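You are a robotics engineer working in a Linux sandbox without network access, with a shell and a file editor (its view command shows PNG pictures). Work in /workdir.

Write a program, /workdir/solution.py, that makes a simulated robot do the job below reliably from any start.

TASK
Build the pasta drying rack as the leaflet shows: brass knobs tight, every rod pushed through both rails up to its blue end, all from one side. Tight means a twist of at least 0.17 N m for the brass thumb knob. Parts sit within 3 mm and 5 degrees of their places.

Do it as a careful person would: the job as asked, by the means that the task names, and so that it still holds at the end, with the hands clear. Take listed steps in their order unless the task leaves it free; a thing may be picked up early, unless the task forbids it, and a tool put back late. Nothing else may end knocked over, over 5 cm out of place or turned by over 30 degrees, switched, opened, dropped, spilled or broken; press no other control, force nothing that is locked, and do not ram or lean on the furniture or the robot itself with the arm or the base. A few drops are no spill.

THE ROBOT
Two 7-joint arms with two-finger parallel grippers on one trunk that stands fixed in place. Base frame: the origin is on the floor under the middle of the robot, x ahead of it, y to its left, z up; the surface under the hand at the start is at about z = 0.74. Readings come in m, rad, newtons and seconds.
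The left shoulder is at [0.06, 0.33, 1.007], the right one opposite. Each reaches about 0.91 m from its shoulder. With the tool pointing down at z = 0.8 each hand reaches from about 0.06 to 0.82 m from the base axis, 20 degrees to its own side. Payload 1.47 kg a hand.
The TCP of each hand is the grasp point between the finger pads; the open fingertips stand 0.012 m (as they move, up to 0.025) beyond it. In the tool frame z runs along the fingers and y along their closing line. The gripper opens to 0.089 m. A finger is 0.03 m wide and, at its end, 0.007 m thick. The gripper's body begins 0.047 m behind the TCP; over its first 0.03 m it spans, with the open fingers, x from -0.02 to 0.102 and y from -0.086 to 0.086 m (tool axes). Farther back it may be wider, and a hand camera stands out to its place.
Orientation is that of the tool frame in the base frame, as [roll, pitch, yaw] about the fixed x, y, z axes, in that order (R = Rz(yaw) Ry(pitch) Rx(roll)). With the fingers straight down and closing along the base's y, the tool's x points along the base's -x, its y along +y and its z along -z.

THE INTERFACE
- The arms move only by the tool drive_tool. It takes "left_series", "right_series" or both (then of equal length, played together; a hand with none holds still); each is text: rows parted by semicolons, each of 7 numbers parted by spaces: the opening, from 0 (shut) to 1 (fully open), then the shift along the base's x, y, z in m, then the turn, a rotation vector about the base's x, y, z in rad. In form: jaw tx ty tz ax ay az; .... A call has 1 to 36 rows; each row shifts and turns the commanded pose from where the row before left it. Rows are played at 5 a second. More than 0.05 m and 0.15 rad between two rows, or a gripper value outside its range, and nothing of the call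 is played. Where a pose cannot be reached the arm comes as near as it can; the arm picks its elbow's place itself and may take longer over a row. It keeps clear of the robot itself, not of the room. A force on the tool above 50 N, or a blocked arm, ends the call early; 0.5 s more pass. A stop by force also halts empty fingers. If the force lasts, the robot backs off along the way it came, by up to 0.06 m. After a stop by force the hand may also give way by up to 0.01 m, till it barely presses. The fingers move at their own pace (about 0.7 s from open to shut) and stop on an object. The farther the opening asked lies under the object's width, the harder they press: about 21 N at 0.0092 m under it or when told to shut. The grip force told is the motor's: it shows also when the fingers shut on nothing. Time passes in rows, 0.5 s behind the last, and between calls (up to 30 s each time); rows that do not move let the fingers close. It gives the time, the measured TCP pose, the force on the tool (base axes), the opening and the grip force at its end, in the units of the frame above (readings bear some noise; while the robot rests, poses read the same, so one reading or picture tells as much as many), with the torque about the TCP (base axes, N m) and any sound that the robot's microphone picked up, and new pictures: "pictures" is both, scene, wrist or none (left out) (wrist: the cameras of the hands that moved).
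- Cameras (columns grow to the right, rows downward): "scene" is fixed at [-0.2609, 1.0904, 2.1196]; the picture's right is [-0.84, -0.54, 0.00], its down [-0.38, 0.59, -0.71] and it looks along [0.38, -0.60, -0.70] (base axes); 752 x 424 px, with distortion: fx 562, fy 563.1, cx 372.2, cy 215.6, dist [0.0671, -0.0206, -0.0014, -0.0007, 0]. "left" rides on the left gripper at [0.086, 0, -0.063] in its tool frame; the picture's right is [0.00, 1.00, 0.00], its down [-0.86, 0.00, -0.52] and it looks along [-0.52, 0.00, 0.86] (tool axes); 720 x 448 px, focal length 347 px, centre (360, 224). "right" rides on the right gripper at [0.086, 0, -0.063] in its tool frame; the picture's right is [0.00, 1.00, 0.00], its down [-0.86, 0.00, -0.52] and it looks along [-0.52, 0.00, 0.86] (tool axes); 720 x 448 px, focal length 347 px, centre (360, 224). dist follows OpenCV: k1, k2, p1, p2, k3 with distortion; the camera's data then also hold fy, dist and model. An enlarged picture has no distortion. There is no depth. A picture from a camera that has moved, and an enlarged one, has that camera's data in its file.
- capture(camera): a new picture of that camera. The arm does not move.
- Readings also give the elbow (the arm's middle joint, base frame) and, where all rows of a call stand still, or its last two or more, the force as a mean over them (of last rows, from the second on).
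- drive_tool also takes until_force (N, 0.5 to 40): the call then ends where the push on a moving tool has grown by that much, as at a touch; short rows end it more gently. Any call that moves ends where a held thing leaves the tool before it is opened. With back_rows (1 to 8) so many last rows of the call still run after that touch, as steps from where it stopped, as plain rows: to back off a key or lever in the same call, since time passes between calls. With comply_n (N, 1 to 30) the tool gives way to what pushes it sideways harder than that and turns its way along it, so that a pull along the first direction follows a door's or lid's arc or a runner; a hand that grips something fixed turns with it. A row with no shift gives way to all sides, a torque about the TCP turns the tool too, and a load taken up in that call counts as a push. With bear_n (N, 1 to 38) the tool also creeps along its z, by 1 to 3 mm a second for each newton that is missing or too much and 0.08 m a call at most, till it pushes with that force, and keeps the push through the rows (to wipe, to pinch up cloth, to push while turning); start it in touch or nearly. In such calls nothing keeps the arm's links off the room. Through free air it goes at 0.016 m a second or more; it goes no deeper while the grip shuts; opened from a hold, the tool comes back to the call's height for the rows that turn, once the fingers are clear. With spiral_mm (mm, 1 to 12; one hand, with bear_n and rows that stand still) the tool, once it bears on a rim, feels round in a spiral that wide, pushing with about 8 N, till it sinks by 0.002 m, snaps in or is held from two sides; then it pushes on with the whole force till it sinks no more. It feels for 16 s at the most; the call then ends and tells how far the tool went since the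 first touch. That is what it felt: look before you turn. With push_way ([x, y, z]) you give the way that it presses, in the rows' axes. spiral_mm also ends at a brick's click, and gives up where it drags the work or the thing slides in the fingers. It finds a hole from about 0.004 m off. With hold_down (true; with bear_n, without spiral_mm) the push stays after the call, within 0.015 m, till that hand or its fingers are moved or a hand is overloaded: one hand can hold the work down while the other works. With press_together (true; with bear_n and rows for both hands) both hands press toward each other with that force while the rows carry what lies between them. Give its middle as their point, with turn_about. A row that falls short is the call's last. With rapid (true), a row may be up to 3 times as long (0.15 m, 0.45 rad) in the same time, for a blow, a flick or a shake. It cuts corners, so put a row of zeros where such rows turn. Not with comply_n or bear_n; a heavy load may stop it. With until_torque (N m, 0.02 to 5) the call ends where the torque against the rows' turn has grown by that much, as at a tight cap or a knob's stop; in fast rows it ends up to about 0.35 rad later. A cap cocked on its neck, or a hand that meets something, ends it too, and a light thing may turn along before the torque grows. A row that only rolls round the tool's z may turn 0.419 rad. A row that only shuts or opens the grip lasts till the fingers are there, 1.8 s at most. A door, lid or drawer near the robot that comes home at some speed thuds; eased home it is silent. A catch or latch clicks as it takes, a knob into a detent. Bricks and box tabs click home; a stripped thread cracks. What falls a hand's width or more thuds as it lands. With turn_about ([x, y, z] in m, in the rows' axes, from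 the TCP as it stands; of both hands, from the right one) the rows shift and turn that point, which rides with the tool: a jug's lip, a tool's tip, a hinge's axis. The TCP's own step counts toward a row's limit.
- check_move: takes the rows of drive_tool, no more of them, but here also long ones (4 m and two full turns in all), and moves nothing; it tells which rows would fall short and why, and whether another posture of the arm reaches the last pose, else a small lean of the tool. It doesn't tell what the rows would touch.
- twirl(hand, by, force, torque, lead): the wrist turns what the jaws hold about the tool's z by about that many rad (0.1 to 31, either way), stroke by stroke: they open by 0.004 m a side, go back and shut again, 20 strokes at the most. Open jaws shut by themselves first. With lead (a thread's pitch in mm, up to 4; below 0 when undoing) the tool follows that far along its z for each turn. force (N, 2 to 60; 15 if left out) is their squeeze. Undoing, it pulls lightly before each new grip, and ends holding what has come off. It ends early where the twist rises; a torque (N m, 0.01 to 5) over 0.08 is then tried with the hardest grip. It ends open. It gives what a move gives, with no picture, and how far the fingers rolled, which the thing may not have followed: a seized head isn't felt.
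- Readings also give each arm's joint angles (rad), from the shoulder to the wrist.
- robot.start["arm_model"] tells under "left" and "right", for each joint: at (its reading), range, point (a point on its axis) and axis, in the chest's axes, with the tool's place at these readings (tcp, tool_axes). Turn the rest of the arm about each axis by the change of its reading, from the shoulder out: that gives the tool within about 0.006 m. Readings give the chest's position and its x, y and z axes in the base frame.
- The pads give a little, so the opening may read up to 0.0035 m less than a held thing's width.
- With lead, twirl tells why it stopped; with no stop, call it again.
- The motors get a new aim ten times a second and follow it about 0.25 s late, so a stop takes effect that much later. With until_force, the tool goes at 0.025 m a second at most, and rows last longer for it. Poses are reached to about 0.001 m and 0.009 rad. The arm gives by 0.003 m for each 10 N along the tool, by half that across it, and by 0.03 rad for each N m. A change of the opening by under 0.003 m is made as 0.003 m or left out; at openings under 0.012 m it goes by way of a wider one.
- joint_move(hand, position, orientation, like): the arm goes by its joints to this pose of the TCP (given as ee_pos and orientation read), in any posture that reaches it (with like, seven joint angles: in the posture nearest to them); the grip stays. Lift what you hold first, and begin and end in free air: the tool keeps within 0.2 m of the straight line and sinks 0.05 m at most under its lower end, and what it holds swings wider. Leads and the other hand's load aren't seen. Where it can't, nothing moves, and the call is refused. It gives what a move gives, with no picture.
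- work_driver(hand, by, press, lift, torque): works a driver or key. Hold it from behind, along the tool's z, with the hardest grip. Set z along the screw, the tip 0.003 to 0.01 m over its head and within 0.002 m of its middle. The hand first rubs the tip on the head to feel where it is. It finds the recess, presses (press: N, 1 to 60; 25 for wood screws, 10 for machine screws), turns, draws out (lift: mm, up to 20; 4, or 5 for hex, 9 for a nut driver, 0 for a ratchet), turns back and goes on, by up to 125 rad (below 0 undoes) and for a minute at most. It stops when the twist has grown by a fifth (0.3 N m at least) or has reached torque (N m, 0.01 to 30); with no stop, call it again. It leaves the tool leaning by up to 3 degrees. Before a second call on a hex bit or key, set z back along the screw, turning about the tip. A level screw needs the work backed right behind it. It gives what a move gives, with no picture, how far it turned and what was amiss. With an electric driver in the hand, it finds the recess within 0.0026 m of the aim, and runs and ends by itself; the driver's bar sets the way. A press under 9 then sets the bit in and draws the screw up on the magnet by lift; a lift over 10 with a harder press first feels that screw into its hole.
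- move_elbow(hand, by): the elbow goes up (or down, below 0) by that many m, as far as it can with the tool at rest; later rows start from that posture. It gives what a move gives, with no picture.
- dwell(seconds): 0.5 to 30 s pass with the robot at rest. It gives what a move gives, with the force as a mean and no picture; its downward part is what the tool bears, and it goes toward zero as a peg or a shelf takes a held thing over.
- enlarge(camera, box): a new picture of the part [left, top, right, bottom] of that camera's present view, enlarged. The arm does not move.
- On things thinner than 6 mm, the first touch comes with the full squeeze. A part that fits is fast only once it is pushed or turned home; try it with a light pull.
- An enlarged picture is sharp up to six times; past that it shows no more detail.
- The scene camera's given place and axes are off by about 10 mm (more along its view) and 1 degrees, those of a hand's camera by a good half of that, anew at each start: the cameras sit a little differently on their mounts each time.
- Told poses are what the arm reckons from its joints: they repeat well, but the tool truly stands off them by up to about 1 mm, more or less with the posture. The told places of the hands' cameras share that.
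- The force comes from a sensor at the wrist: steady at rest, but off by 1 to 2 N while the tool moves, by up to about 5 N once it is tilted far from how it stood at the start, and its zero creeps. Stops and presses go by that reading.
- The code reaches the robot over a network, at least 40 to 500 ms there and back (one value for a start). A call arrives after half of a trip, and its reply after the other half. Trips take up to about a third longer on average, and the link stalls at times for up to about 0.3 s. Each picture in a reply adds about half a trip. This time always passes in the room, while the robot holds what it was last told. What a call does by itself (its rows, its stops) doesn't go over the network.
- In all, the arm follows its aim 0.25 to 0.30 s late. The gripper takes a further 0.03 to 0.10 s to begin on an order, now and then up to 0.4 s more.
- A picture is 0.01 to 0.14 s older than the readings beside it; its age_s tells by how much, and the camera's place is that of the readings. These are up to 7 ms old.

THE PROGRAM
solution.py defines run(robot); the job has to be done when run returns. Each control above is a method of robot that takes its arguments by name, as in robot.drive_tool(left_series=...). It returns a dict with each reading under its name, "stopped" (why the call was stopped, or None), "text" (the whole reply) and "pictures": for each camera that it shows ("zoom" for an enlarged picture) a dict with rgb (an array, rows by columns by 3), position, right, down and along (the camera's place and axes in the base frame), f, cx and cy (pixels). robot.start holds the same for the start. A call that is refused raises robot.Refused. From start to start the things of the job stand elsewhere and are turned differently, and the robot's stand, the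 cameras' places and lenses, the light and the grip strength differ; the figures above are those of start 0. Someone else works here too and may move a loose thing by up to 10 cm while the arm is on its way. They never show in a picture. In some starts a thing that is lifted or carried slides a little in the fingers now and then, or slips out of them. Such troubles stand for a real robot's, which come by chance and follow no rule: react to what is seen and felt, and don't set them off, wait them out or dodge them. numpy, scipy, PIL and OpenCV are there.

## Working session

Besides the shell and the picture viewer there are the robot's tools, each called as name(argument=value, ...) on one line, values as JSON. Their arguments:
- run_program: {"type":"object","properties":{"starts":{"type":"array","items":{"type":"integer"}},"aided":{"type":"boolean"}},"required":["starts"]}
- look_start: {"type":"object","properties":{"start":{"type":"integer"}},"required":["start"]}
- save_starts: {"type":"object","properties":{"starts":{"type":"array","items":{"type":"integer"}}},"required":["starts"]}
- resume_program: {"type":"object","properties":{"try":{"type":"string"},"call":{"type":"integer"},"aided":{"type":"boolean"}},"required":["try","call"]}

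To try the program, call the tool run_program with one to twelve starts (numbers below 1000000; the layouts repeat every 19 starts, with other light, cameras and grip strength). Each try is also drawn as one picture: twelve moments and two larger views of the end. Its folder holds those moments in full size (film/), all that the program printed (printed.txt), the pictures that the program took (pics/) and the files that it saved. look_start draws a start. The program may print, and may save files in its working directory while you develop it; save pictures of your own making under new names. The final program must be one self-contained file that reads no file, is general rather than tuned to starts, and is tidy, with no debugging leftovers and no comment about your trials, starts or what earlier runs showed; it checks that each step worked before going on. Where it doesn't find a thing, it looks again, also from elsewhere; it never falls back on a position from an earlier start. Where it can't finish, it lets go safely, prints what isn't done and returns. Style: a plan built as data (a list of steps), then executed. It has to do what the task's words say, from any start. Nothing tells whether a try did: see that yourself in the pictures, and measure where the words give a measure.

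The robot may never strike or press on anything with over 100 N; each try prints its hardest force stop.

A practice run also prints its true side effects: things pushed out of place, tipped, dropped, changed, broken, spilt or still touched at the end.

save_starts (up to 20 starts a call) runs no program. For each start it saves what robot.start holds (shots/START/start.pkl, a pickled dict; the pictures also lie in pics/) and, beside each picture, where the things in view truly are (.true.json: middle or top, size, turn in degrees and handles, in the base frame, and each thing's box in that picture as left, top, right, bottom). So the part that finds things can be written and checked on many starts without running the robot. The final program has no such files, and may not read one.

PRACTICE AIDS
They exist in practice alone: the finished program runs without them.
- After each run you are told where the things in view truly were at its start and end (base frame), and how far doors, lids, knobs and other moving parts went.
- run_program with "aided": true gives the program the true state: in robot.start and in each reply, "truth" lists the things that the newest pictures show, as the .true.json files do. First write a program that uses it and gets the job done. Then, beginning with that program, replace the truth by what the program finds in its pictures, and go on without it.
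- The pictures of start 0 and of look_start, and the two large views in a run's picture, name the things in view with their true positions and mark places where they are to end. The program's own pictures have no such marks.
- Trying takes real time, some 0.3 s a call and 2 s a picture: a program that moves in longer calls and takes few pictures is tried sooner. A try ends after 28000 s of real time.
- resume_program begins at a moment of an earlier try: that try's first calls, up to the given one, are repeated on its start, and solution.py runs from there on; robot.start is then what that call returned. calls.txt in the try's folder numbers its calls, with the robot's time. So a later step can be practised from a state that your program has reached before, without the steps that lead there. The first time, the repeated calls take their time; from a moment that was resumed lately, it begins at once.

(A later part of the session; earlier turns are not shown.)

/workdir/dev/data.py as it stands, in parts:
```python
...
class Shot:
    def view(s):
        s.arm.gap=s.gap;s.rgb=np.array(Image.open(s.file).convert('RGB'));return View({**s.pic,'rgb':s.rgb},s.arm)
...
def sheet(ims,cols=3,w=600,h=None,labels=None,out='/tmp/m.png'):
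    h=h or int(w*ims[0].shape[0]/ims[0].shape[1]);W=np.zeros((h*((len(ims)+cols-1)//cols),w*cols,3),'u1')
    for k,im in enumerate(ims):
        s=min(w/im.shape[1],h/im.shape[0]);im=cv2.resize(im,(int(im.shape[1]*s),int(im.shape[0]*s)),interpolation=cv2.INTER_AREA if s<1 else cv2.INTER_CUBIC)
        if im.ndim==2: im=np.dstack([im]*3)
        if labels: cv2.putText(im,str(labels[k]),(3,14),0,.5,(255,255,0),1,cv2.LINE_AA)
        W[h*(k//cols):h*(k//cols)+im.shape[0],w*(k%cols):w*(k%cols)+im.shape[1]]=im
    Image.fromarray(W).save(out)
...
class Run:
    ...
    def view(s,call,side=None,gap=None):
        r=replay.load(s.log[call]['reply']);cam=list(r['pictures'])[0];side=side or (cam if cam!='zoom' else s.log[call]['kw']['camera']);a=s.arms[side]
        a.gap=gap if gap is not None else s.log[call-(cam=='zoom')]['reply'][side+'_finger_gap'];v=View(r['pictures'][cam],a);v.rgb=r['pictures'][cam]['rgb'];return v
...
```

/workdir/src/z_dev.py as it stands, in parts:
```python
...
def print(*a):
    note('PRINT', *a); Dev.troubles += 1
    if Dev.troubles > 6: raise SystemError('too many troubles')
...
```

```bash
cd /workdir && ls runs | grep ^015; for s in 41 47; do echo "##### $s"; cat runs/015_start$s/out.txt | cut -c1-260 | tail -n 70; done
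```

```text
015_start40
015_start41
015_start42
015_start43
015_start44
015_start45
015_start46
015_start47
015_start48
015_start49
015_start50
015_start51
##### 41
   c88 track_rack base 0.95 [ 0.1  0.2  0.4 -0.  -0.1  0.1] true [ 1.6 -0.2 -0.4] tilt 0
   c88 measure leg 0.89 [-0.3  0.3 -0.8 -0.  -0.2  0. ] true [0.3 0.7 0.5] tilt 0
=== mount leg (-1, 1) t 209.6 call 88
   hold left [0.627 0.443 0.826] cost 0.0 lean [-0.  0.] roll -13 31
   c90 inspect leg 0.86 [-0.2 -0.6  0.  -0.2  0.2  1.3] true [0.7 1.1 0. ] tilt 0
   c96 sight_load leg 0.90 [-0.2 -0.1  1.   0.  -0.4  0.1] true [ 1.1  1.2 -0.8] tilt 0
   c96 sight_load leg 0.89 [ 0.7 -0.1  0.   0.1 -0.1  0.1] true [1.9 1.1 0.1] tilt 0
   c96 track_rack base 0.96 [ 1.3  0.  -0.4  0.1 -0.1  0.1] true [ 0.3 -0.3  0.4] tilt 0
   push leg -5 home [-0.6 -0.1 -0.5 -0.   0.  -0. ] touch [-0.2  0.   0.8]
   c101 track_rack base 0.96 [-0.1  0.2 -0.4  0.1 -0.  -0. ] true [ 0.4 -0.5  0.4] tilt 0
   c101 measure leg 0.88 [ 0.1 -0.   0.4  0.2  0.   0.1] true [0.8 1.5 0.1] tilt 0
=== mount rail -1 t 234.9 call 101
   hold left [0.534 0.317 0.753] cost 0.0 lean [-0. -0.] roll 3 38
   c103 inspect rail 0.89 [ 1.8  0.  -0.  -0.3  0.  -0.1] true [0.9 1.  0. ] tilt 0
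   c105 inspect rail 0.91 [ 0.1  0.1 -0.  -0.   0.2  0. ] true [1.  1.1 0.1] tilt 0
   c111 sight_load rail 0.99 [-0.  -0.  -0.5  0.   0.5  0.2] true [0.9 1.6 0.4] tilt 0
   c111 sight_load rail 0.98 [-0.  -0.  -0.  -0.   0.2  0.2] true [ 0.9  1.6 -0. ] tilt 0
   c111 track_rack base 0.96 [-1.4 -1.1  0.1  0.1  0.1  0.1] true [ 1.8  0.6 -0.1] tilt 0
   push rail -5 home [-0.3  0.5  0.   0.1  0.1  0. ] touch [-0.1 -0.1 -0.6]
   c116 track_rack base 0.96 [ 0.2  0.2  0.  -0.  -0.  -0.1] true [ 1.6  0.4 -0. ] tilt 0
   c116 measure rail 0.94 [ 0.1 -0.6 -0.5  0.1 -0.1  0.3] true [1.1 1.  0.5] tilt 0
=== mount rail 1 t 265.4 call 116
   hold left [0.385 0.018 0.753] cost 0.0 lean [-0.  0.] roll -46 25
   c118 inspect rail 0.89 [ 1.8  0.4 -0.  -0.2  0.1 -0.1] true [1.3 1.1 0.1] tilt 0
   c120 inspect rail 0.91 [ 0.  -0.3  0.  -0.   0.   0.1] true [1.  1.1 0.1] tilt 0
PRINT Trouble in mount: the fingers met something beside the rail
   TRUTH [('base', [0.563, 0.012, 0.754], -91.0, 0), (' leg', [0.689, -0.075, 0.84], -91.0, 0), (' leg', [0.692, 0.095, 0.84], -91.0, 0), (' leg', [0.436, 0.1, 0.84], -91.0, 0), (' leg', [0.433, -0.071, 0.84], 180.0, 0), ('rail', [0.386, 0.021, 0.753], 179.0, 
   c126 track_rack base 0.98 [ 1.6  0.9  1.1 -0.1 -0.   0.1] true [ 0.  -0.4 -1.1] tilt 0
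   find rod 7 of 7 12s [[0.696, -0.231, 0.759], [0.526, -0.232, 0.759], [0.485, -0.232, 0.759], [0.57, -0.231, 0.759], [0.61, -0.232, 0.76], [0.443, -0.233, 0.759], [0.654, -0.232, 0.76]]
   find leg 0 of 0 0s []
   find rail 1 of 1 6s [[0.385, 0.018, 0.753]]
   find knob 4 of 4 3s [[0.43, 0.192, 0.749], [0.709, 0.345, 0.749], [0.57, 0.497, 0.749], [0.529, 0.366, 0.749]]
   hold left [0.385 0.018 0.753] cost 0.0 lean [-0.  0.] roll -46 25
   c143 inspect rail 0.89 [ 1.6  0.2 -0.   0.  -0.  -0.1] true [1.2 1.2 0. ] tilt 0
   c145 inspect rail 0.92 [ 0.1 -0.1  0.  -0.   0.1 -0. ] true [1.2 1.2 0. ] tilt 0
PRINT Trouble in mount: the fingers met something beside the rail
   TRUTH [('base', [0.563, 0.012, 0.754], -91.0, 0), (' leg', [0.689, -0.075, 0.84], -91.0, 0), (' leg', [0.692, 0.095, 0.84], -91.0, 0), (' leg', [0.436, 0.1, 0.84], -91.0, 0), (' leg', [0.433, -0.071, 0.84], 180.0, 0), ('rail', [0.386, 0.021, 0.753], 179.0, 
   c151 track_rack base 0.98 [-0.3  0.1  1.2 -0.  -0.  -0. ] true [ 0.3 -0.6 -1.2] tilt 0
   find rod 7 of 7 13s [[0.57, -0.231, 0.759], [0.526, -0.232, 0.759], [0.696, -0.231, 0.759], [0.654, -0.231, 0.759], [0.486, -0.233, 0.759], [0.61, -0.231, 0.759], [0.443, -0.234, 0.759]]
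   find leg 0 of 0 0s []
   find rail 1 of 1 7s [[0.386, 0.019, 0.753]]
   find knob 4 of 4 3s [[0.711, 0.346, 0.749], [0.57, 0.496, 0.749], [0.43, 0.191, 0.749], [0.531, 0.366, 0.749]]
   hold left [0.386 0.019 0.753] cost 0.0 lean [-0.  0.] roll -46 25
   c168 inspect rail 0.88 [ 0.3  0.9 -0.1  0.   0.2 -0.2] true [1.3 1.4 0.1] tilt 0
   c170 inspect rail 0.90 [-0.  -0.1 -0.  -0.   0.1  0.1] true [1.2 1.4 0.1] tilt 0
PRINT Trouble in mount: the fingers met something beside the rail
   TRUTH [('base', [0.563, 0.012, 0.754], -91.0, 0), (' leg', [0.689, -0.075, 0.84], -91.0, 0), (' leg', [0.692, 0.095, 0.84], -91.0, 0), (' leg', [0.436, 0.1, 0.84], -91.0, 0), (' leg', [0.433, -0.071, 0.84], 180.0, 0), ('rail', [0.386, 0.021, 0.753], 179.0, 
   c176 track_rack base 0.98 [ 0.3 -0.   1.2  0.   0.   0. ] true [ 0.1 -0.5 -1.2] tilt 0
   find rod 7 of 7 16s [[0.526, -0.233, 0.76], [0.57, -0.231, 0.759], [0.485, -0.232, 0.759], [0.654, -0.231, 0.76], [0.61, -0.232, 0.76], [0.696, -0.231, 0.759], [0.443, -0.234, 0.759]]
   find leg 0 of 0 0s []
   find rail 1 of 1 6s [[0.385, 0.018, 0.753]]
   find knob 4 of 4 3s [[0.43, 0.192, 0.749], [0.569, 0.498, 0.749], [0.709, 0.345, 0.749], [0.531, 0.366, 0.749]]
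   hold left [0.385 0.018 0.753] cost 0.0 lean [-0.  0.] roll -46 25
   c195 inspect rail 0.89 [ 1.6  0.2 -0.   0.  -0.  -0.2] true [1.5 1.4 0. ] tilt 0
   c197 inspect rail 0.92 [ 0.  -0.4 -0.  -0.   0.   0.1] true [1.1 1.4 0. ] tilt 0
PRINT Trouble in mount: the fingers met something beside the rail
   TRUTH [('base', [0.563, 0.012, 0.754], -91.0, 0), (' leg', [0.689, -0.075, 0.84], -91.0, 0), (' leg', [0.692, 0.095, 0.84], -91.0, 0), (' leg', [0.436, 0.1, 0.84], -91.0, 0), (' leg', [0.433, -0.071, 0.84], 180.0, 0), ('rail', [0.386, 0.021, 0.753], 179.0, 
   c203 track_rack base 0.98 [-0.1  0.1  1.2  0.   0.1  0. ] true [ 0.2 -0.6 -1.2] tilt 0
   find rod 7 of 7 14s [[0.654, -0.232, 0.76], [0.61, -0.232, 0.759], [0.526, -0.232, 0.759], [0.696, -0.232, 0.759], [0.57, -0.232, 0.759], [0.485, -0.233, 0.759], [0.443, -0.234, 0.759]]
   find leg 0 of 0 0s []
   find rail 1 of 1 6s [[0.385, 0.018, 0.753]]
   find knob 4 of 4 3s [[0.43, 0.192, 0.749], [0.711, 0.346, 0.749], [0.57, 0.496, 0.749], [0.531, 0.366, 0.749]]
   hold left [0.385 0.018 0.753] cost 0.0 lean [-0.  0.] roll -46 25
   c221 inspect rail 0.91 [ 1.4  0.1  0.   0.2  0.1 -0.2] true [ 1.3  1.6 -0. ] tilt 0
   c223 inspect rail 0.88 [ 0.1 -0.2  0.  -0.  -0.1  0. ] true [ 1.1  1.5 -0. ] tilt 0
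PRINT Trouble in mount: the fingers met something beside the rail
   TRUTH [('base', [0.563, 0.012, 0.754], -91.0, 0), (' leg', [0.689, -0.075, 0.84], -91.0, 0), (' leg', [0.692, 0.095, 0.84], -91.0, 0), (' leg', [0.436, 0.1, 0.84], -91.0, 0), (' leg', [0.433, -0.071, 0.84], 180.0, 0), ('rail', [0.386, 0.021, 0.753], 179.0, 
=== finish  t 597.2 call 226
PRINT Not done: rail 1, knob (1, -1), tighten knob (1, -1), knob (1, 1), tighten knob (1, 1), knob (-1, -1), tighten knob (-1, -1), knob (-1, 1), tighten knob (-1, 1), rod 3, rod 2, rod 1, rod 0, rod -1, rod -2, rod -3
END t 603.2 calls 228
##### 47
   c89 sight_load leg 0.91 [-0.  -0.3  0.   0.1  0.4  0.2] true [-1.5 -2.6 -0.2] tilt 0
   c89 track_rack base 0.97 [0.9 0.7 0.1 0.  0.  0. ] true [-1.9 -2.5 -0.1] tilt 0
   push leg -5 home [ 0.3 -0.1  0.  -0.3 -0.1 -0.1] touch [-0.6  0.1  0.2]
   c94 track_rack base 0.96 [ 0.2 -0.5  0.5  0.  -0.   0. ] true [-2.1 -2.1 -0.5] tilt 0
   c94 measure leg 0.87 [ 0.4  0.5 -0.3  0.5 -0.  -0. ] true [-1.8 -1.9  0.3] tilt 0
=== mount rail -1 t 218.4 call 94
   hold left [0.56  0.215 0.753] cost 1.3 lean [  3. -20.] roll 22 59
   c96 inspect rail 0.85 [-1.5  0.4  0.  -0.  -0.3  0.2] true [-2. -2. -0.] tilt 0
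   c98 inspect rail 0.95 [-0.  -0.3  0.   0.  -0.   0. ] true [-1.9 -2.3 -0. ] tilt 0
   c104 sight_load rail 0.99 [-0.  -0.1 -1.   0.   0.7  0.3] true [-2.5 -1.2  1.1] tilt 0
   c104 sight_load rail 0.98 [-0.  -0.2 -0.   0.  -0.1  0.2] true [-2.4 -1.3  0. ] tilt 0
   c104 track_rack base 0.96 [-0.8 -1.   0.4 -0.  -0.  -0.1] true [-1.2 -1.1 -0.4] tilt 0
   push rail -5 home [-0.2 -0.1  0.1  0.2 -0.1 -0.2] touch [ 0.  -0.3 -0.3]
   c109 track_rack base 0.98 [ 0.   0.3  0.  -0.1  0.1  0.1] true [-1.2 -1.4 -0. ] tilt 0
   c109 measure rail 0.96 [ 0.   0.  -0.3 -0.   0.4 -0.2] true [-1.5 -1.7  0.2] tilt 0
=== mount rail 1 t 247.4 call 109
   hold left [0.593 0.14  0.753] cost 0.0 lean [ 0. -0.] roll 13 50
   c111 inspect rail 0.86 [-0.9  0.2  0.   0.  -0.2  0.2] true [-2.  -1.3 -0. ] tilt 0
   c113 inspect rail 0.93 [ 0.2  0.2  0.  -0.  -0.2 -0. ] true [-1.8 -1.2 -0. ] tilt 0
   c119 sight_load rail 0.99 [-0.  -0.3 -1.4  0.   0.8  0.4] true [-1.2 -1.8  1.6] tilt 0
   c119 sight_load rail 0.98 [ 0.  -0.5 -0.   0.  -0.3  0.3] true [-1.1 -1.9  0.1] tilt 0
   c119 track_rack base 0.98 [ 0.6  0.9 -0.1  0.  -0.  -0.1] true [-1.8 -2.3  0.1] tilt 0
   push rail -5 home [-0.1  0.2 -0.4  0.2 -0.   0.2] touch [-0.1 -0.4  0.1]
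   c124 track_rack base 0.96 [-0.4 -0.7 -0.4  0.  -0.   0. ] true [-1.5 -1.6  0.4] tilt 0
   c124 measure rail 0.95 [ 0.   0.5 -0.1 -0.1 -0.1  0.2] true [-0.2 -1.8  0.5] tilt 0
=== mount knob (1, -1) t 276.2 call 124
   hold left [0.346 0.233 0.749] cost 3.0 lean [ -0. -30.] roll 19 21
     call 125 t 280.6  ["left hand out of reach, approached as far as the arm can: row 10 (row 10: the arm would meet the robot's body; short by 0.005 m and 0.0 rad)"]
PRINT Trouble in mount: the left hand can't reach its aim
   TRUTH [('base', [0.531, -0.054, 0.754], -75.0, 0), (' leg', [0.676, -0.102, 0.84], -165.0, 0), (' leg', [0.632, 0.062, 0.84], -74.0, 0), (' leg', [0.385, -0.006, 0.84], -164.0, 0), (' leg', [0.43, -0.17, 0.84], -164.0, 0), ('rail', [0.509, 0.028, 0.906], -7
   c131 track_rack base 0.96 [-2.6 -0.5  0.1  0.1  0.  -1.1] true [ 1.2 -1.1 -0.1] tilt 0
   find rod 7 of 7 14s [[0.52, -0.331, 0.759], [0.56, -0.332, 0.759], [0.604, -0.332, 0.758], [0.647, -0.332, 0.759], [0.476, -0.332, 0.759], [0.436, -0.33, 0.759], [0.394, -0.331, 0.759]]
   find leg 0 of 0 0s []
   find rail 0 of 0 0s []
   find knob 4 of 4 3s [[0.347, 0.429, 0.749], [0.404, 0.45, 0.749], [0.489, 0.288, 0.749], [0.346, 0.234, 0.749]]
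   hold left [0.346 0.234 0.749] cost 3.0 lean [  0. -30.] roll 19 20
     call 147 t 340.9  ["left hand out of reach, approached as far as the arm can: row 7 (row 7: the arm would meet the robot's body; short by 0.042 m and 0.052 rad)"]
PRINT Trouble in mount: the left hand can't reach its aim
   TRUTH [('base', [0.531, -0.054, 0.754], -75.0, 0), (' leg', [0.676, -0.102, 0.84], -165.0, 0), (' leg', [0.632, 0.062, 0.84], -74.0, 0), (' leg', [0.385, -0.006, 0.84], -164.0, 0), (' leg', [0.43, -0.17, 0.84], -164.0, 0), ('rail', [0.509, 0.028, 0.906], -7
   c153 track_rack base 0.98 [-0.3 -0.1  0.1  0.1  0.   0.1] true [ 1.5 -1.1 -0.1] tilt 0
   find rod 7 of 7 14s [[0.56, -0.332, 0.758], [0.646, -0.333, 0.759], [0.604, -0.333, 0.758], [0.436, -0.33, 0.759], [0.476, -0.331, 0.759], [0.52, -0.332, 0.759], [0.394, -0.33, 0.759]]
   find leg 0 of 0 0s []
   find rail 0 of 0 0s []
   find knob 4 of 4 4s [[0.348, 0.428, 0.749], [0.404, 0.452, 0.749], [0.489, 0.289, 0.749], [0.346, 0.233, 0.749]]
   hold left [0.346 0.233 0.749] cost 3.0 lean [ -0. -30.] roll 18 20
     call 169 t 405.2  ['left hand out of reach, approached as far as the arm can: row 7 (row 7: joint 4 at its end (1 is at the shoulder); short by 0.021 m and 0.052 rad)']
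PRINT Trouble in mount: the left hand can't reach its aim
   TRUTH [('base', [0.531, -0.054, 0.754], -75.0, 0), (' leg', [0.676, -0.102, 0.84], -165.0, 0), (' leg', [0.632, 0.062, 0.84], -74.0, 0), (' leg', [0.385, -0.006, 0.84], -164.0, 0), (' leg', [0.43, -0.17, 0.84], -164.0, 0), ('rail', [0.509, 0.028, 0.906], -7
   c175 track_rack base 0.98 [ 0.3  0.1 -0.   0.1  0.  -0.1] true [ 1.2 -1.1  0. ] tilt 0
   find rod 7 of 7 17s [[0.56, -0.333, 0.759], [0.646, -0.333, 0.759], [0.604, -0.334, 0.759], [0.52, -0.331, 0.759], [0.476, -0.331, 0.758], [0.436, -0.33, 0.759], [0.394, -0.33, 0.759]]
   find leg 0 of 0 0s []
   find rail 0 of 0 0s []
   find knob 4 of 4 3s [[0.406, 0.452, 0.749], [0.348, 0.429, 0.749], [0.489, 0.289, 0.749], [0.346, 0.233, 0.749]]
   hold left [0.346 0.233 0.749] cost 3.0 lean [  0. -30.] roll 19 20
     call 191 t 469.0  ['left hand out of reach, approached as far as the arm can: row 6 (row 6: joint 4 at its end (1 is at the shoulder); short by 0.033 m and 0.035 rad)']
PRINT Trouble in mount: the left hand can't reach its aim
   TRUTH [('base', [0.531, -0.054, 0.754], -75.0, 0), (' leg', [0.676, -0.102, 0.84], -165.0, 0), (' leg', [0.632, 0.062, 0.84], -74.0, 0), (' leg', [0.385, -0.006, 0.84], -164.0, 0), (' leg', [0.43, -0.17, 0.84], -164.0, 0), ('rail', [0.509, 0.028, 0.906], -7
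   c197 track_rack base 0.98 [0.1 0.  0.1 0.1 0.  0. ] true [ 1.1 -1.2 -0.1] tilt 0
   find rod 7 of 7 15s [[0.647, -0.332, 0.758], [0.56, -0.331, 0.759], [0.52, -0.332, 0.759], [0.436, -0.33, 0.759], [0.476, -0.33, 0.759], [0.604, -0.332, 0.759], [0.434, -0.333, 0.747]]
   find leg 0 of 0 0s []
   find rail 0 of 0 0s []
   find knob 4 of 4 3s [[0.346, 0.429, 0.749], [0.406, 0.452, 0.749], [0.489, 0.289, 0.749], [0.345, 0.233, 0.749]]
   hold left [0.345 0.233 0.749] cost 3.0 lean [ -0. -30.] roll 19 20
     call 213 t 532.0  ["left hand out of reach, approached as far as the arm can: row 7 (row 7: the arm would meet the robot's body; short by 0.041 m and 0.035 rad)"]
PRINT Trouble in mount: the left hand can't reach its aim
   TRUTH [('base', [0.531, -0.054, 0.754], -75.0, 0), (' leg', [0.676, -0.102, 0.84], -165.0, 0), (' leg', [0.632, 0.062, 0.84], -74.0, 0), (' leg', [0.385, -0.006, 0.84], -164.0, 0), (' leg', [0.43, -0.17, 0.84], -164.0, 0), ('rail', [0.509, 0.028, 0.906], -7
     call 215 t 534.1  ['left hand out of reach, approached as far as the arm can: row 2 (row 2: joint 4 at its end (1 is at the shoulder); short by 0.018 m and 0.0 rad)']
=== finish  t 534.1 call 215
PRINT Not done: knob (1, -1), tighten knob (1, -1), knob (1, 1), tighten knob (1, 1), knob (-1, -1), tighten knob (-1, -1), knob (-1, 1), tighten knob (-1, 1), rod 3, rod 2, rod 1, rod 0, rod -1, rod -2, rod -3
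END t 540.0 calls 217
```

```bash
cd /workdir && cat dev/data.py dev/fake.py
```

```text
import sys,os,pickle,json,glob,types,numpy as np,cv2
from PIL import Image
ROOT='/workdir'
def load_src(files='a_geometry b_arm b_shapes c_parts d_eyes'):
    m=types.ModuleType('sol');sys.modules['sol']=m
    for f in files.split(): exec(compile(open(f'{ROOT}/src/{f}.py').read(),f'{ROOT}/src/{f}.py','exec'),m.__dict__)
    return m
sol=load_src(os.environ.get('SRC','a_geometry b_arm b_shapes c_parts d_eyes'));globals().update({k:v for k,v in sol.__dict__.items() if not k.startswith('__')})
np.set_printoptions(precision=4,suppress=True,linewidth=200)
S13=[1,3,4,6,8,9,11,12,13,14,15,18]
class FArm:
    def __init__(s,side): s.side=side;s.mount=CAMERA_MOUNT;s.gap=.0889;s.table_chroma=None
    def reading(s,n): return s.gap
def truth_thing(t):
    n=t['name'];P=shift(*t['centre'])
    if 'base' in n: return Thing(BASE,P@shift(z=.014)@turn(z=(t['yaw']+180)%180-90))
    if 'leg' in n and t['tilt']<5: return Thing(LEG,P@shift(z=.053)@turn(z=t['yaw']))
    if 'rail' in n and t['tilt']<5: return Thing(RAIL,P@turn(z=t['yaw']+90))
    if 'knob' in n and t['tilt']<5: return Thing(KNOB,P@shift(z=.007))
    if 'rod' in n: return Thing(ROD,P@turn(z=(t['yaw']+90)%180)@shift(x=-.0975))
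class Shot:
    def view(s):
        s.arm.gap=s.gap;s.rgb=np.array(Image.open(s.file).convert('RGB'));return View({**s.pic,'rgb':s.rgb},s.arm)
    def things(s,part=None): return [x for x in map(truth_thing,s.truth) if x and part in(None,x.part)]
def shots(run):
    d=f'{ROOT}/runs/{run}';log=pickle.load(open(d+'/log.pkl','rb'));arms={h:FArm(h) for h in('left','right')}
    files=sorted(f for f in glob.glob(d+'/pics/*.png') if 'scene' not in f);out=[]
    for i,l in enumerate(log):
        r=l['reply']
        for cam in sorted(c for c in r.get('pictures') or {} if c!='scene'):
            s=Shot();s.file=files[len(out)];assert cam in s.file,(cam,s.file);s.pic=r['pictures'][cam];s.i=i
            if cam=='zoom':
                p=[o for o in out if not o.zoom][-1];s.side,s.gap,s.tag,s.truth,s.load,s.reply=p.side,p.gap,p.tag,p.truth,p.load,p.reply
            else: s.side,s.gap,s.tag,s.truth,s.load,s.reply=cam,r[cam+'_finger_gap'],l.get('tag') or l['name'],r.get('truth') or [],l.get('load'),r
            s.zoom=cam=='zoom';s.arm=arms[s.side];out.append(s)
    if os.path.exists(d+'/mounts.pkl'):
        for h,m in pickle.load(open(d+'/mounts.pkl','rb')).items(): arms[h].mount=m
    return out,arms
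def draw(view,things,others=(),scale=2,box=None,dot=2,rgb=None):
    im=cv2.resize(np.clip(view.image if rgb is None else rgb,0,255).astype('u1'),None,fx=scale,fy=scale,interpolation=cv2.INTER_CUBIC)
    for t in things:
        e=view.edges_of(t,[o for o in [*things,*others] if o is not t])
        for u in view.project(e[:,:3]):
            cv2.circle(im,tuple(int(v) for v in((u+.5)*scale-.5)*16),dot*16,(255,0,255),-1,cv2.LINE_AA,4)
    if box is not None:
        px=view.project(box);c=((px.min(0)+px.max(0))/2*scale).astype(int);h=max(int(np.ptp(px,axis=0).max()*scale*.6),30)
        im=cv2.getRectSubPix(im,(2*h,2*h),(float(np.clip(c[0],0,im.shape[1]-1)),float(np.clip(c[1],0,im.shape[0]-1))))
    return im
def sheet(ims,cols=3,w=600,h=None,labels=None,out='/tmp/m.png'):
    h=h or int(w*ims[0].shape[0]/ims[0].shape[1]);W=np.zeros((h*((len(ims)+cols-1)//cols),w*cols,3),'u1')
    for k,im in enumerate(ims):
        s=min(w/im.shape[1],h/im.shape[0]);im=cv2.resize(im,(int(im.shape[1]*s),int(im.shape[0]*s)),interpolation=cv2.INTER_AREA if s<1 else cv2.INTER_CUBIC)
        if im.ndim==2: im=np.dstack([im]*3)
        if labels: cv2.putText(im,str(labels[k]),(3,14),0,.5,(255,255,0),1,cv2.LINE_AA)
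        W[h*(k//cols):h*(k//cols)+im.shape[0],w*(k%cols):w*(k%cols)+im.shape[1]]=im
    Image.fromarray(W).save(out)
def six(P): return np.r_[origin(P)*1000,np.degrees(rotation_vector(P))]
from itertools import product
cube=np.array(list(product((-1,1),repeat=3)))
def delta(A,B): return np.r_[(origin(B)-origin(A))*1000,np.degrees(rotation_vector(B@inverse(A)))]
import replay
PARTS={p.name:p for p in(BASE,STAND,LEG,RAIL,KNOB,ROD)}
class Run:
    def __init__(s,name):
        s.name=name;s.d=f'{ROOT}/runs/{name}';s.log=[l for l in replay.pictures(s.d) if 'refused' not in l];s.fits=[types.SimpleNamespace(**f) for f in pickle.load(open(s.d+'/fits.pkl','rb'))];s.arms={h:FArm(h) for h in('left','right')}
        for f in s.fits:
            f.run=s;f.things=[Thing(PARTS[n],p) for n,p in f.things];f.others=[Thing(PARTS[n],p) for n,p in f.others];f.part=f.things[0].part;s.arms[f.views[0][1]].mount=f.mount
        for h in('left','right'):
            for i,l in enumerate(s.log[1:],1):
                if h in (l['reply'].get('pictures') or {}): s.view(i).tint;break
    def view(s,call,side=None,gap=None):
        r=replay.load(s.log[call]['reply']);cam=list(r['pictures'])[0];side=side or (cam if cam!='zoom' else s.log[call]['kw']['camera']);a=s.arms[side]
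        a.gap=gap if gap is not None else s.log[call-(cam=='zoom')]['reply'][side+'_finger_gap'];v=View(r['pictures'][cam],a);v.rgb=r['pictures'][cam]['rgb'];return v
    def views(s,f): return [s.view(*v) for v in f.views]
    def truth(s,call):
        while s.log[call]['name']=='enlarge' or not s.log[call]['reply'].get('pictures'): call-=1
        return s.log[call]['reply'].get('truth') or []
    def error(s,call,thing):
        c=place(thing.pose,{LEG:(0,0,-.053),KNOB:(0,0,-.007),ROD:(.0975,0,0),RAIL:(0,0,0),BASE:(0,0,-.014)}[thing.part])
        t=min((t for t in s.truth(call) if thing.part.name in t['name']),key=lambda t:np.linalg.norm(t['centre']-c),default=None)
        return None if t is None or np.linalg.norm(t['centre']-c)>.02 else (t['centre']-c)*1000
def moved(f): return [Thing(t.part,f.motion@t.pose) for t in f.things]
def runs(batch): return [Run(os.path.basename(d)) for d in sorted(glob.glob(f'{ROOT}/runs/{batch}_*')) if os.path.exists(d+'/fits.pkl')]
# kinematic stand-in for the robot with stubbed vision: checks row limits, reach and the program's logic
import sys,os,pickle,json,types,re,numpy as np
from scipy.spatial.transform import Rotation as Rot
root='/workdir';src=open(root+'/solution.py').read();os.makedirs(f'/tmp/fake{os.getpid()}',exist_ok=True);os.chdir(f'/tmp/fake{os.getpid()}')
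def trial(i,hook=None):
    m=types.ModuleType('sol');sys.modules['sol']=m;exec(compile(src,root+'/solution.py','exec'),m.__dict__);G=m.__dict__
    d=pickle.load(open(f'{root}/shots/{i}/start.pkl','rb'));th={}
    for c in('scene','left','right'):
        for t in json.load(open(f'{root}/shots/{i}/pics/000_{c}.true.json'))['things']: th[t['name'],tuple(t['centre'])]=t
    th=list(th.values());kn=[t for t in th if 'knob' in t['name']]
    for t in kn[:4-len(kn)]: th.append({**t,'centre':[t['centre'][0]-.02,t['centre'][1]+.04,.747]})
    shift,turn,Thing=m.shift,m.turn,m.Thing
    def tt(t):
        n=t['name'];P=shift(*t['centre'])
        if 'base' in n: return Thing(m.BASE,P@shift(z=.014)@turn(z=(t['yaw']+180)%180-90))
        if 'leg' in n: return Thing(m.LEG,P@shift(z=.053)@turn(z=t['yaw']))
        if 'rail' in n: return Thing(m.RAIL,P@turn(z=t['yaw']+90))
        if 'knob' in n: return Thing(m.KNOB,P@shift(z=.007))
        if 'rod' in n: return Thing(m.ROD,P@turn(z=(t['yaw']+90)%180)@shift(x=-.0975))
    T=[x for x in map(tt,th) if x]
    if hook: hook(m,T)
    m._fit=lambda *a:(np.eye(4),.9);m._cal=lambda *a:.9;m._find=lambda part,v,o,c,*a:[t for t in T if t.part is part][:c]
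    m.spots=lambda *a:[(.8,next(t.pose for t in T if t.part is m.BASE))]
    class F:
        Refused=KeyError
        def __init__(s):
            s.P={h:G['frame'](Rot.from_euler('xyz',d[h+'_orientation']).as_matrix(),d[h+'_ee_pos']) for h in('left','right')};s.gap={'left':.0889,'right':.0889};s.t=0;s.start=s.rep(['left','right']);s.B=None
        def rep(s,pics=()):
            r={'time':round(s.t,1),'text':'time','stopped':None,'chest position':[0,0,1.007],'truth':[],'pictures':{}}
            for h,P in s.P.items():
                r[h+'_ee_pos']=P[:3,3].copy();r[h+'_orientation']=Rot.from_matrix(P[:3,:3]).as_euler('xyz');r[h+'_finger_gap']=s.gap[h];r[h+'_joint angles']=np.zeros(7);r[h+'_contact_force']=np.zeros(3)
                C=P@G['CAMERA_MOUNT']
                if h in pics: r['pictures'][h]=dict(rgb=np.zeros((448,720,3)),f=347,cx=360,cy=224,position=C[:3,3],right=C[:3,0],down=C[:3,1],along=C[:3,2])
            return r
        def drive_tool(s,pictures,**kw):
            h='left' if 'left_series' in kw else 'right';rows=[np.array(r.split(),float) for r in kw[h+'_series'].split(';')];assert len(rows)<=36
            a=m.Dev.builder.arms[h];cut=0
            if 'until_force' in kw and len(rows)>5: cut=(0 if a.load.part is m.ROD else 2) if a.load else (3 if 'tighten' in m.Dev.step else 4)
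            stop=cut>0
            for r in rows[:-cut] if stop else rows:
                w=np.linalg.norm(r[4:]);assert np.linalg.norm(r[1:4])<=.05 and (w<=.15 or w<=.419 and not r[1:4].any()),r
                s.P[h]=G['frame'](Rot.from_rotvec(r[4:]).as_matrix()@s.P[h][:3,:3],s.P[h][:3,3]+r[1:4]);s.t+=.2
                b=m.Dev.builder;a=b.arms[h]
                if a.stretch(s.P[h])>.645: m.note('STRETCH',a.stretch(s.P[h]),s.P[h][:3,3])
                if abs(a.roll(s.P[h]))>150 and s.t>8: m.note('ROLL',a.roll(s.P[h]))
                if s.P[h][2,3]>1.16: m.note('HIGH',s.P[h][:3,3])
                if r[0]==0 and s.gap[h]>.028: s.gap[h]=s.gap[h]-.014
                elif r[0]>0: s.gap[h]=r[0]*.0889
            s.t+=.6;r=s.rep([h] if pictures!='none' else [])
            if stop: r['stopped']='touch'
            return r
        def joint_move(s,hand,position,orientation,like): s.P[hand]=G['frame'](Rot.from_euler('xyz',orientation).as_matrix(),position);s.t+=3;return s.rep()
        def twirl(s,**kw): s.t+=30;r=s.rep();r['stopped']='torque';return r
        def check_move(s,**kw): return {'text':''}
        def enlarge(s,camera,box): r=s.rep([camera]);r['pictures']={'zoom':r['pictures'][camera]};return r
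    G['run'](F());m.Dev.out.close()
    return open('out.txt').read()
if __name__=='__main__':
  for i in map(int,sys.argv[2:]):
    o=trial(i).split('\n')
    print('#####',i);print('\n'.join(l[:200] for l in o if re.search(sys.argv[1],l)))
```

```bash
cd /workdir && cat > dev/t20.py <<'E'
from data import *
r=Run('015_start41')
for i in range(118,125):
    l=r.log[i];rep=l['reply'];print(i,l['name'],{k:(v if 'series' not in k else v[:200]) for k,v in l['kw'].items()});print('   ',rep['left_ee_pos'],rep['left_orientation'],rep['left_contact_force'],rep['left_wrist_torque'],rep['stopped'],rep['left_elbow'],rep['left_joint angles'])
v=r.view(120);sheet([v.rgb],1,900)
E
cd dev && python3 t20.py; ls ../runs/015_start41 ../runs/015_start41/film
```

```text
118 drive_tool {'pictures': 'wrist', 'left_series': '0.3037 0.0000 0.0000 0.0000 0.0000 0.0000 0.0000; 0.3037 0.0000 0.0000 0.0000 0.0000 0.0000 0.0000'}
    [0.326, 0.0192, 0.8924] [-3.14, -0.436, -0.005] [-0.4, 0.9, -0.9] [-0.12, -0.1, -0.04] None [0.0649, 0.348, 1.304] [1.201, -0.222, -0.213, 2.58, -0.71, 0.653, 1.531]
119 drive_tool {'pictures': 'none', 'left_series': '0.3600 0.0045 0.0003 -0.0012 0.0490 0.0340 -0.1110; 0.3600 0.0045 0.0003 -0.0012 0.0460 0.0330 -0.1120; 0.3600 0.0045 0.0002 -0.0012 0.0410 0.0340 -0.1130; 0.3600 0.0046 0.0003 -0.0011 0.0380 0.0330 -'}
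    [0.3851, 0.0232, 0.8175] [-3.141, 0.0, -1.576] [0.2, -0.3, -0.2] [0.05, 0.05, 0.01] None [0.1139, 0.2408, 1.2861] [1.286, 0.192, -0.529, 2.314, 0.155, 0.667, -0.932]
120 drive_tool {'pictures': 'wrist', 'left_series': '0.3600 0.0000 0.0000 0.0000 0.0000 0.0000 0.0000; 0.3600 0.0000 0.0000 0.0000 0.0000 0.0000 0.0000'}
    [0.3851, 0.023, 0.8176] [-3.14, 0.0, -1.576] [0.2, 0.3, -0.5] [-0.04, 0.04, 0.0] None [0.1139, 0.2408, 1.2861] [1.286, 0.192, -0.529, 2.314, 0.155, 0.665, -0.932]
121 drive_tool {'pictures': 'none', 'until_force': 8, 'left_series': '0.3600 0.0000 -0.0000 -0.0167 -0.0000 -0.0000 0.0000; 0.3600 0.0001 -0.0001 -0.0166 -0.0010 -0.0000 0.0000; 0.3600 -0.0000 -0.0000 -0.0167 0.0000 -0.0000 0.0010'}
    [0.3868, 0.0227, 0.7848] [-3.133, -0.004, -1.572] [-0.1, 0.6, 1.2] [0.02, -0.06, 0.03] stopped in row 3 (left hand): the force on the tool changed by as much as was asked; the commanded pose now lies on the row's line, as far along as the tool got [0.1229, 0.2191, 1.276] [1.248, 0.276, -0.482, 2.328, 0.229, 0.571, -0.983]
122 drive_tool {'pictures': 'none', 'left_series': '0.4567 0.0000 0.0000 0.0000 0.0000 0.0000 0.0000'}
    [0.385, 0.0223, 0.7847] [3.14, 0.001, -1.573] [-1.4, 0.3, 0.1] [0.02, 0.03, 0.0] None [0.1229, 0.2191, 1.276] [1.246, 0.278, -0.478, 2.323, 0.23, 0.585, -0.983]
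123 drive_tool {'pictures': 'none', 'left_series': '0.4567 -0.0001 0.0001 0.0167 0.0000 0.0000 0.0000; 0.4567 -0.0002 0.0000 0.0166 0.0000 0.0000 0.0000; 0.4567 -0.0001 0.0001 0.0167 0.0000 0.0000 0.0000'}
    [0.385, 0.0226, 0.8356] [3.141, 0.0, -1.573] [0.0, -0.1, -0.3] [0.02, 0.01, 0.0] None [0.1108, 0.2538, 1.2899] [1.271, 0.145, -0.515, 2.304, 0.108, 0.714, -0.894]
124 drive_tool {'pictures': 'none', 'left_series': '0.4567 0.0000 0.0000 0.0400 0.0000 0.0000 0.0000; 0.4567 0.0000 0.0000 0.0400 0.0000 0.0000 0.0000; 0.4567 0.0000 0.0000 0.0400 0.0000 0.0000 0.0000; 0.4567 0.0000 0.0000 0.0000 0.0000 0.0000 0.0000; '}
    [0.3595, 0.4216, 1.0897] [3.126, -0.002, -0.007] [0.2, 0.0, -0.3] [0.01, 0.03, 0.0] None [-0.0579, 0.442, 1.256] [0.581, -0.721, -0.586, 2.176, -0.36, 1.592, 0.101]
../runs/015_start41:
calls.txt
film
film.png
fits.pkl
log.pkl
out.txt
pics
printed.txt
solution.py

../runs/015_start41/film:
00_0s.png
01_25s.png
02_46s.png
03_74s.png
04_127s.png
05_162s.png
06_192s.png
07_240s.png
08_300s.png
09_382s.png
10_469s.png
11_603s.png
```

View /workdir/runs/015_start41/film.png

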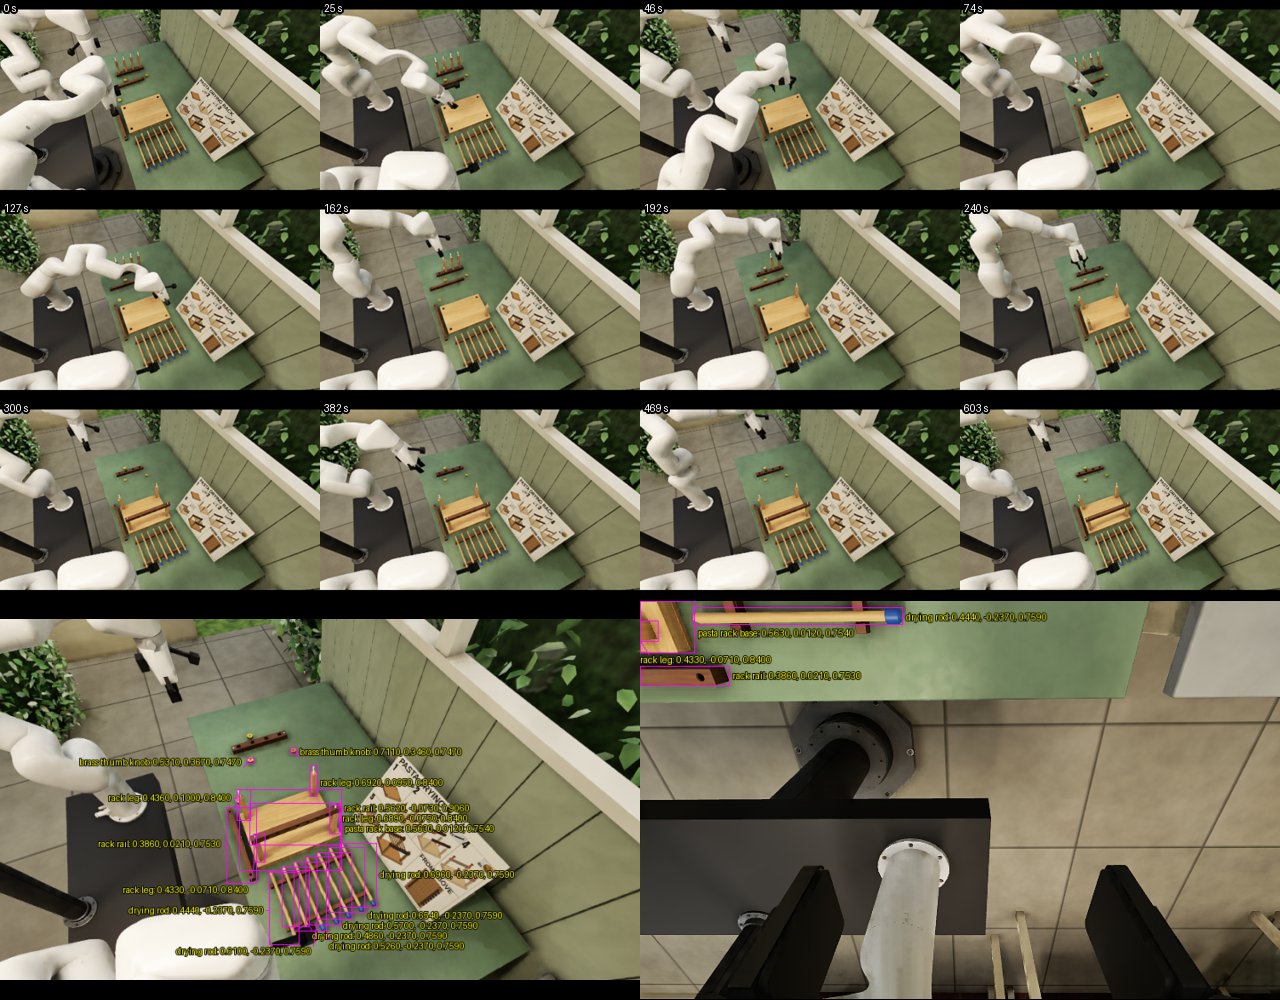

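```bash
cd /workdir && cat > dev/t20.py <<'E'
from data import *
r=Run('015_start41')
for i in (121,146,171,198,224):
    l=r.log[i];rep=l['reply'];print(i,l['name'],rep['time']-r.log[i-1]['reply']['time'],r.log[i-1]['reply']['left_ee_pos'],rep['left_ee_pos'],rep['left_orientation'],rep['left_contact_force'],rep['left_wrist_torque'],rep['left_joint angles'],r.log[i+1]['reply']['left_ee_pos']);print('   ',[x for x in rep['text'].split('\n') if not x.startswith(('left_','right_','chest'))])
print([ (j['range']) for j in r.log[0]['reply']['arm_model']['left']['joints']] if 'joints' in r.log[0]['reply']['arm_model']['left'] else r.log[0]['reply']['arm_model']['left'])
v=r.view(120);sheet([v.rgb],1,900)
E
cd dev && python3 t20.py
```

```text
121 drive_tool 2.6999999999999886 [0.3851, 0.023, 0.8176] [0.3868, 0.0227, 0.7848] [-3.133, -0.004, -1.572] [-0.1, 0.6, 1.2] [0.02, -0.06, 0.03] [1.248, 0.276, -0.482, 2.328, 0.229, 0.571, -0.983] [0.385, 0.0223, 0.7847]
    ['time: 277.7', "left joints allow a turn about the tool's z of: [2.269, -4.538]", "stopped in row 3 (left hand): the force on the tool changed by as much as was asked; the commanded pose now lies on the row's line, as far along as the tool got"]
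146 drive_tool 2.900000000000034 [0.3841, 0.0217, 0.8173] [0.3884, 0.021, 0.7851] [3.136, -0.004, -1.576] [-0.3, 0.8, 1.6] [0.02, -0.07, 0.03] [0.492, 0.262, 0.257, 2.313, -0.108, 0.579, -0.745] [0.388, 0.0208, 0.7854]
    ['time: 352.6', "left joints allow a turn about the tool's z of: [2.967, -4.014]", "stopped in row 2 (left hand): the force on the tool changed by as much as was asked; the commanded pose now lies on the row's line, as far along as the tool got"]
171 drive_tool 2.8999999999999773 [0.3848, 0.0213, 0.8174] [0.3864, 0.0203, 0.7847] [-3.14, -0.007, -1.578] [0.3, 0.7, 1.0] [-0.02, -0.05, 0.01] [-0.213, 0.442, 0.958, 2.293, -0.595, 0.665, -0.394] [0.385, 0.021, 0.7851]
    ['time: 429.2', "left joints allow a turn about the tool's z of: [2.967, -3.84]", "stopped in row 2 (left hand): the force on the tool changed by as much as was asked; the commanded pose now lies on the row's line, as far along as the tool got"]
198 drive_tool 2.7999999999999545 [0.3851, 0.0217, 0.818] [0.3865, 0.0213, 0.7848] [-3.136, -0.002, -1.576] [-0.4, 0.2, 1.3] [0.02, -0.06, 0.02] [0.007, 0.339, 0.737, 2.313, -0.403, 0.607, -0.525] [0.3853, 0.0216, 0.7849]
    ['time: 515.9', "left joints allow a turn about the tool's z of: [2.967, -3.84]", "stopped in row 3 (left hand): the force on the tool changed by as much as was asked; the commanded pose now lies on the row's line, as far along as the tool got"]
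224 drive_tool 2.7999999999999545 [0.3854, 0.022, 0.8174] [0.3866, 0.0209, 0.7856] [3.124, -0.003, -1.574] [-0.2, 0.8, 2.1] [0.0, -0.08, 0.02] [-1.344, -0.51, 2.094, 2.267, 0.7, 0.744, -1.323] [0.3853, 0.0213, 0.7856]
    ['time: 595.0', "left joints allow a turn about the tool's z of: [2.094, -4.712]", "stopped in row 2 (left hand): the force on the tool changed by as much as was asked; the commanded pose now lies on the row's line, as far along as the tool got"]
{'at': [1.36275, -0.81053, -0.72693, 2.11813, -0.5051, 1.67499, -2.38604], 'range': [[-3.05433, 3.05433], [-2.02458, 2.05949], [-3.05433, 3.05433], [-0.05236, 3.15905], [-3.05433, 3.05433], [-1.65806, 3.10669], [-3.05433, 3.05433]], 'point': [[0.06, 0.33, 0.0], [0.06, 0.33, 0.0], [0.0161, 0.5378, 0.2019], [0.0559, 0.5185, 0.2303], [0.3244, 0.3171, 0.3333], [0.3244, 0.3171, 0.3333], [0.3797, 0.265, 0.2363]], 'axis': [[0.0, 0.0, -1.0], [0.9784, 0.2066, 0.0], [0.1497, -0.7091, -0.6891], [0.6364, 0.6025, -0.4817], [-0.724, 0.6819, -0.1037], [0.6857, 0.7279, -0.0005], [0.0005, 0.0002, 1.0]], 'slides': [False, False, False, False, False, False, False], 'tcp': [0.3796, 0.2649, 0.0865], 'tool_axes': [[-1.0, -0.0001, 0.0005], [-0.0001, 1.0, -0.0002], [-0.0005, -0.0002, -1.0]]}
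```

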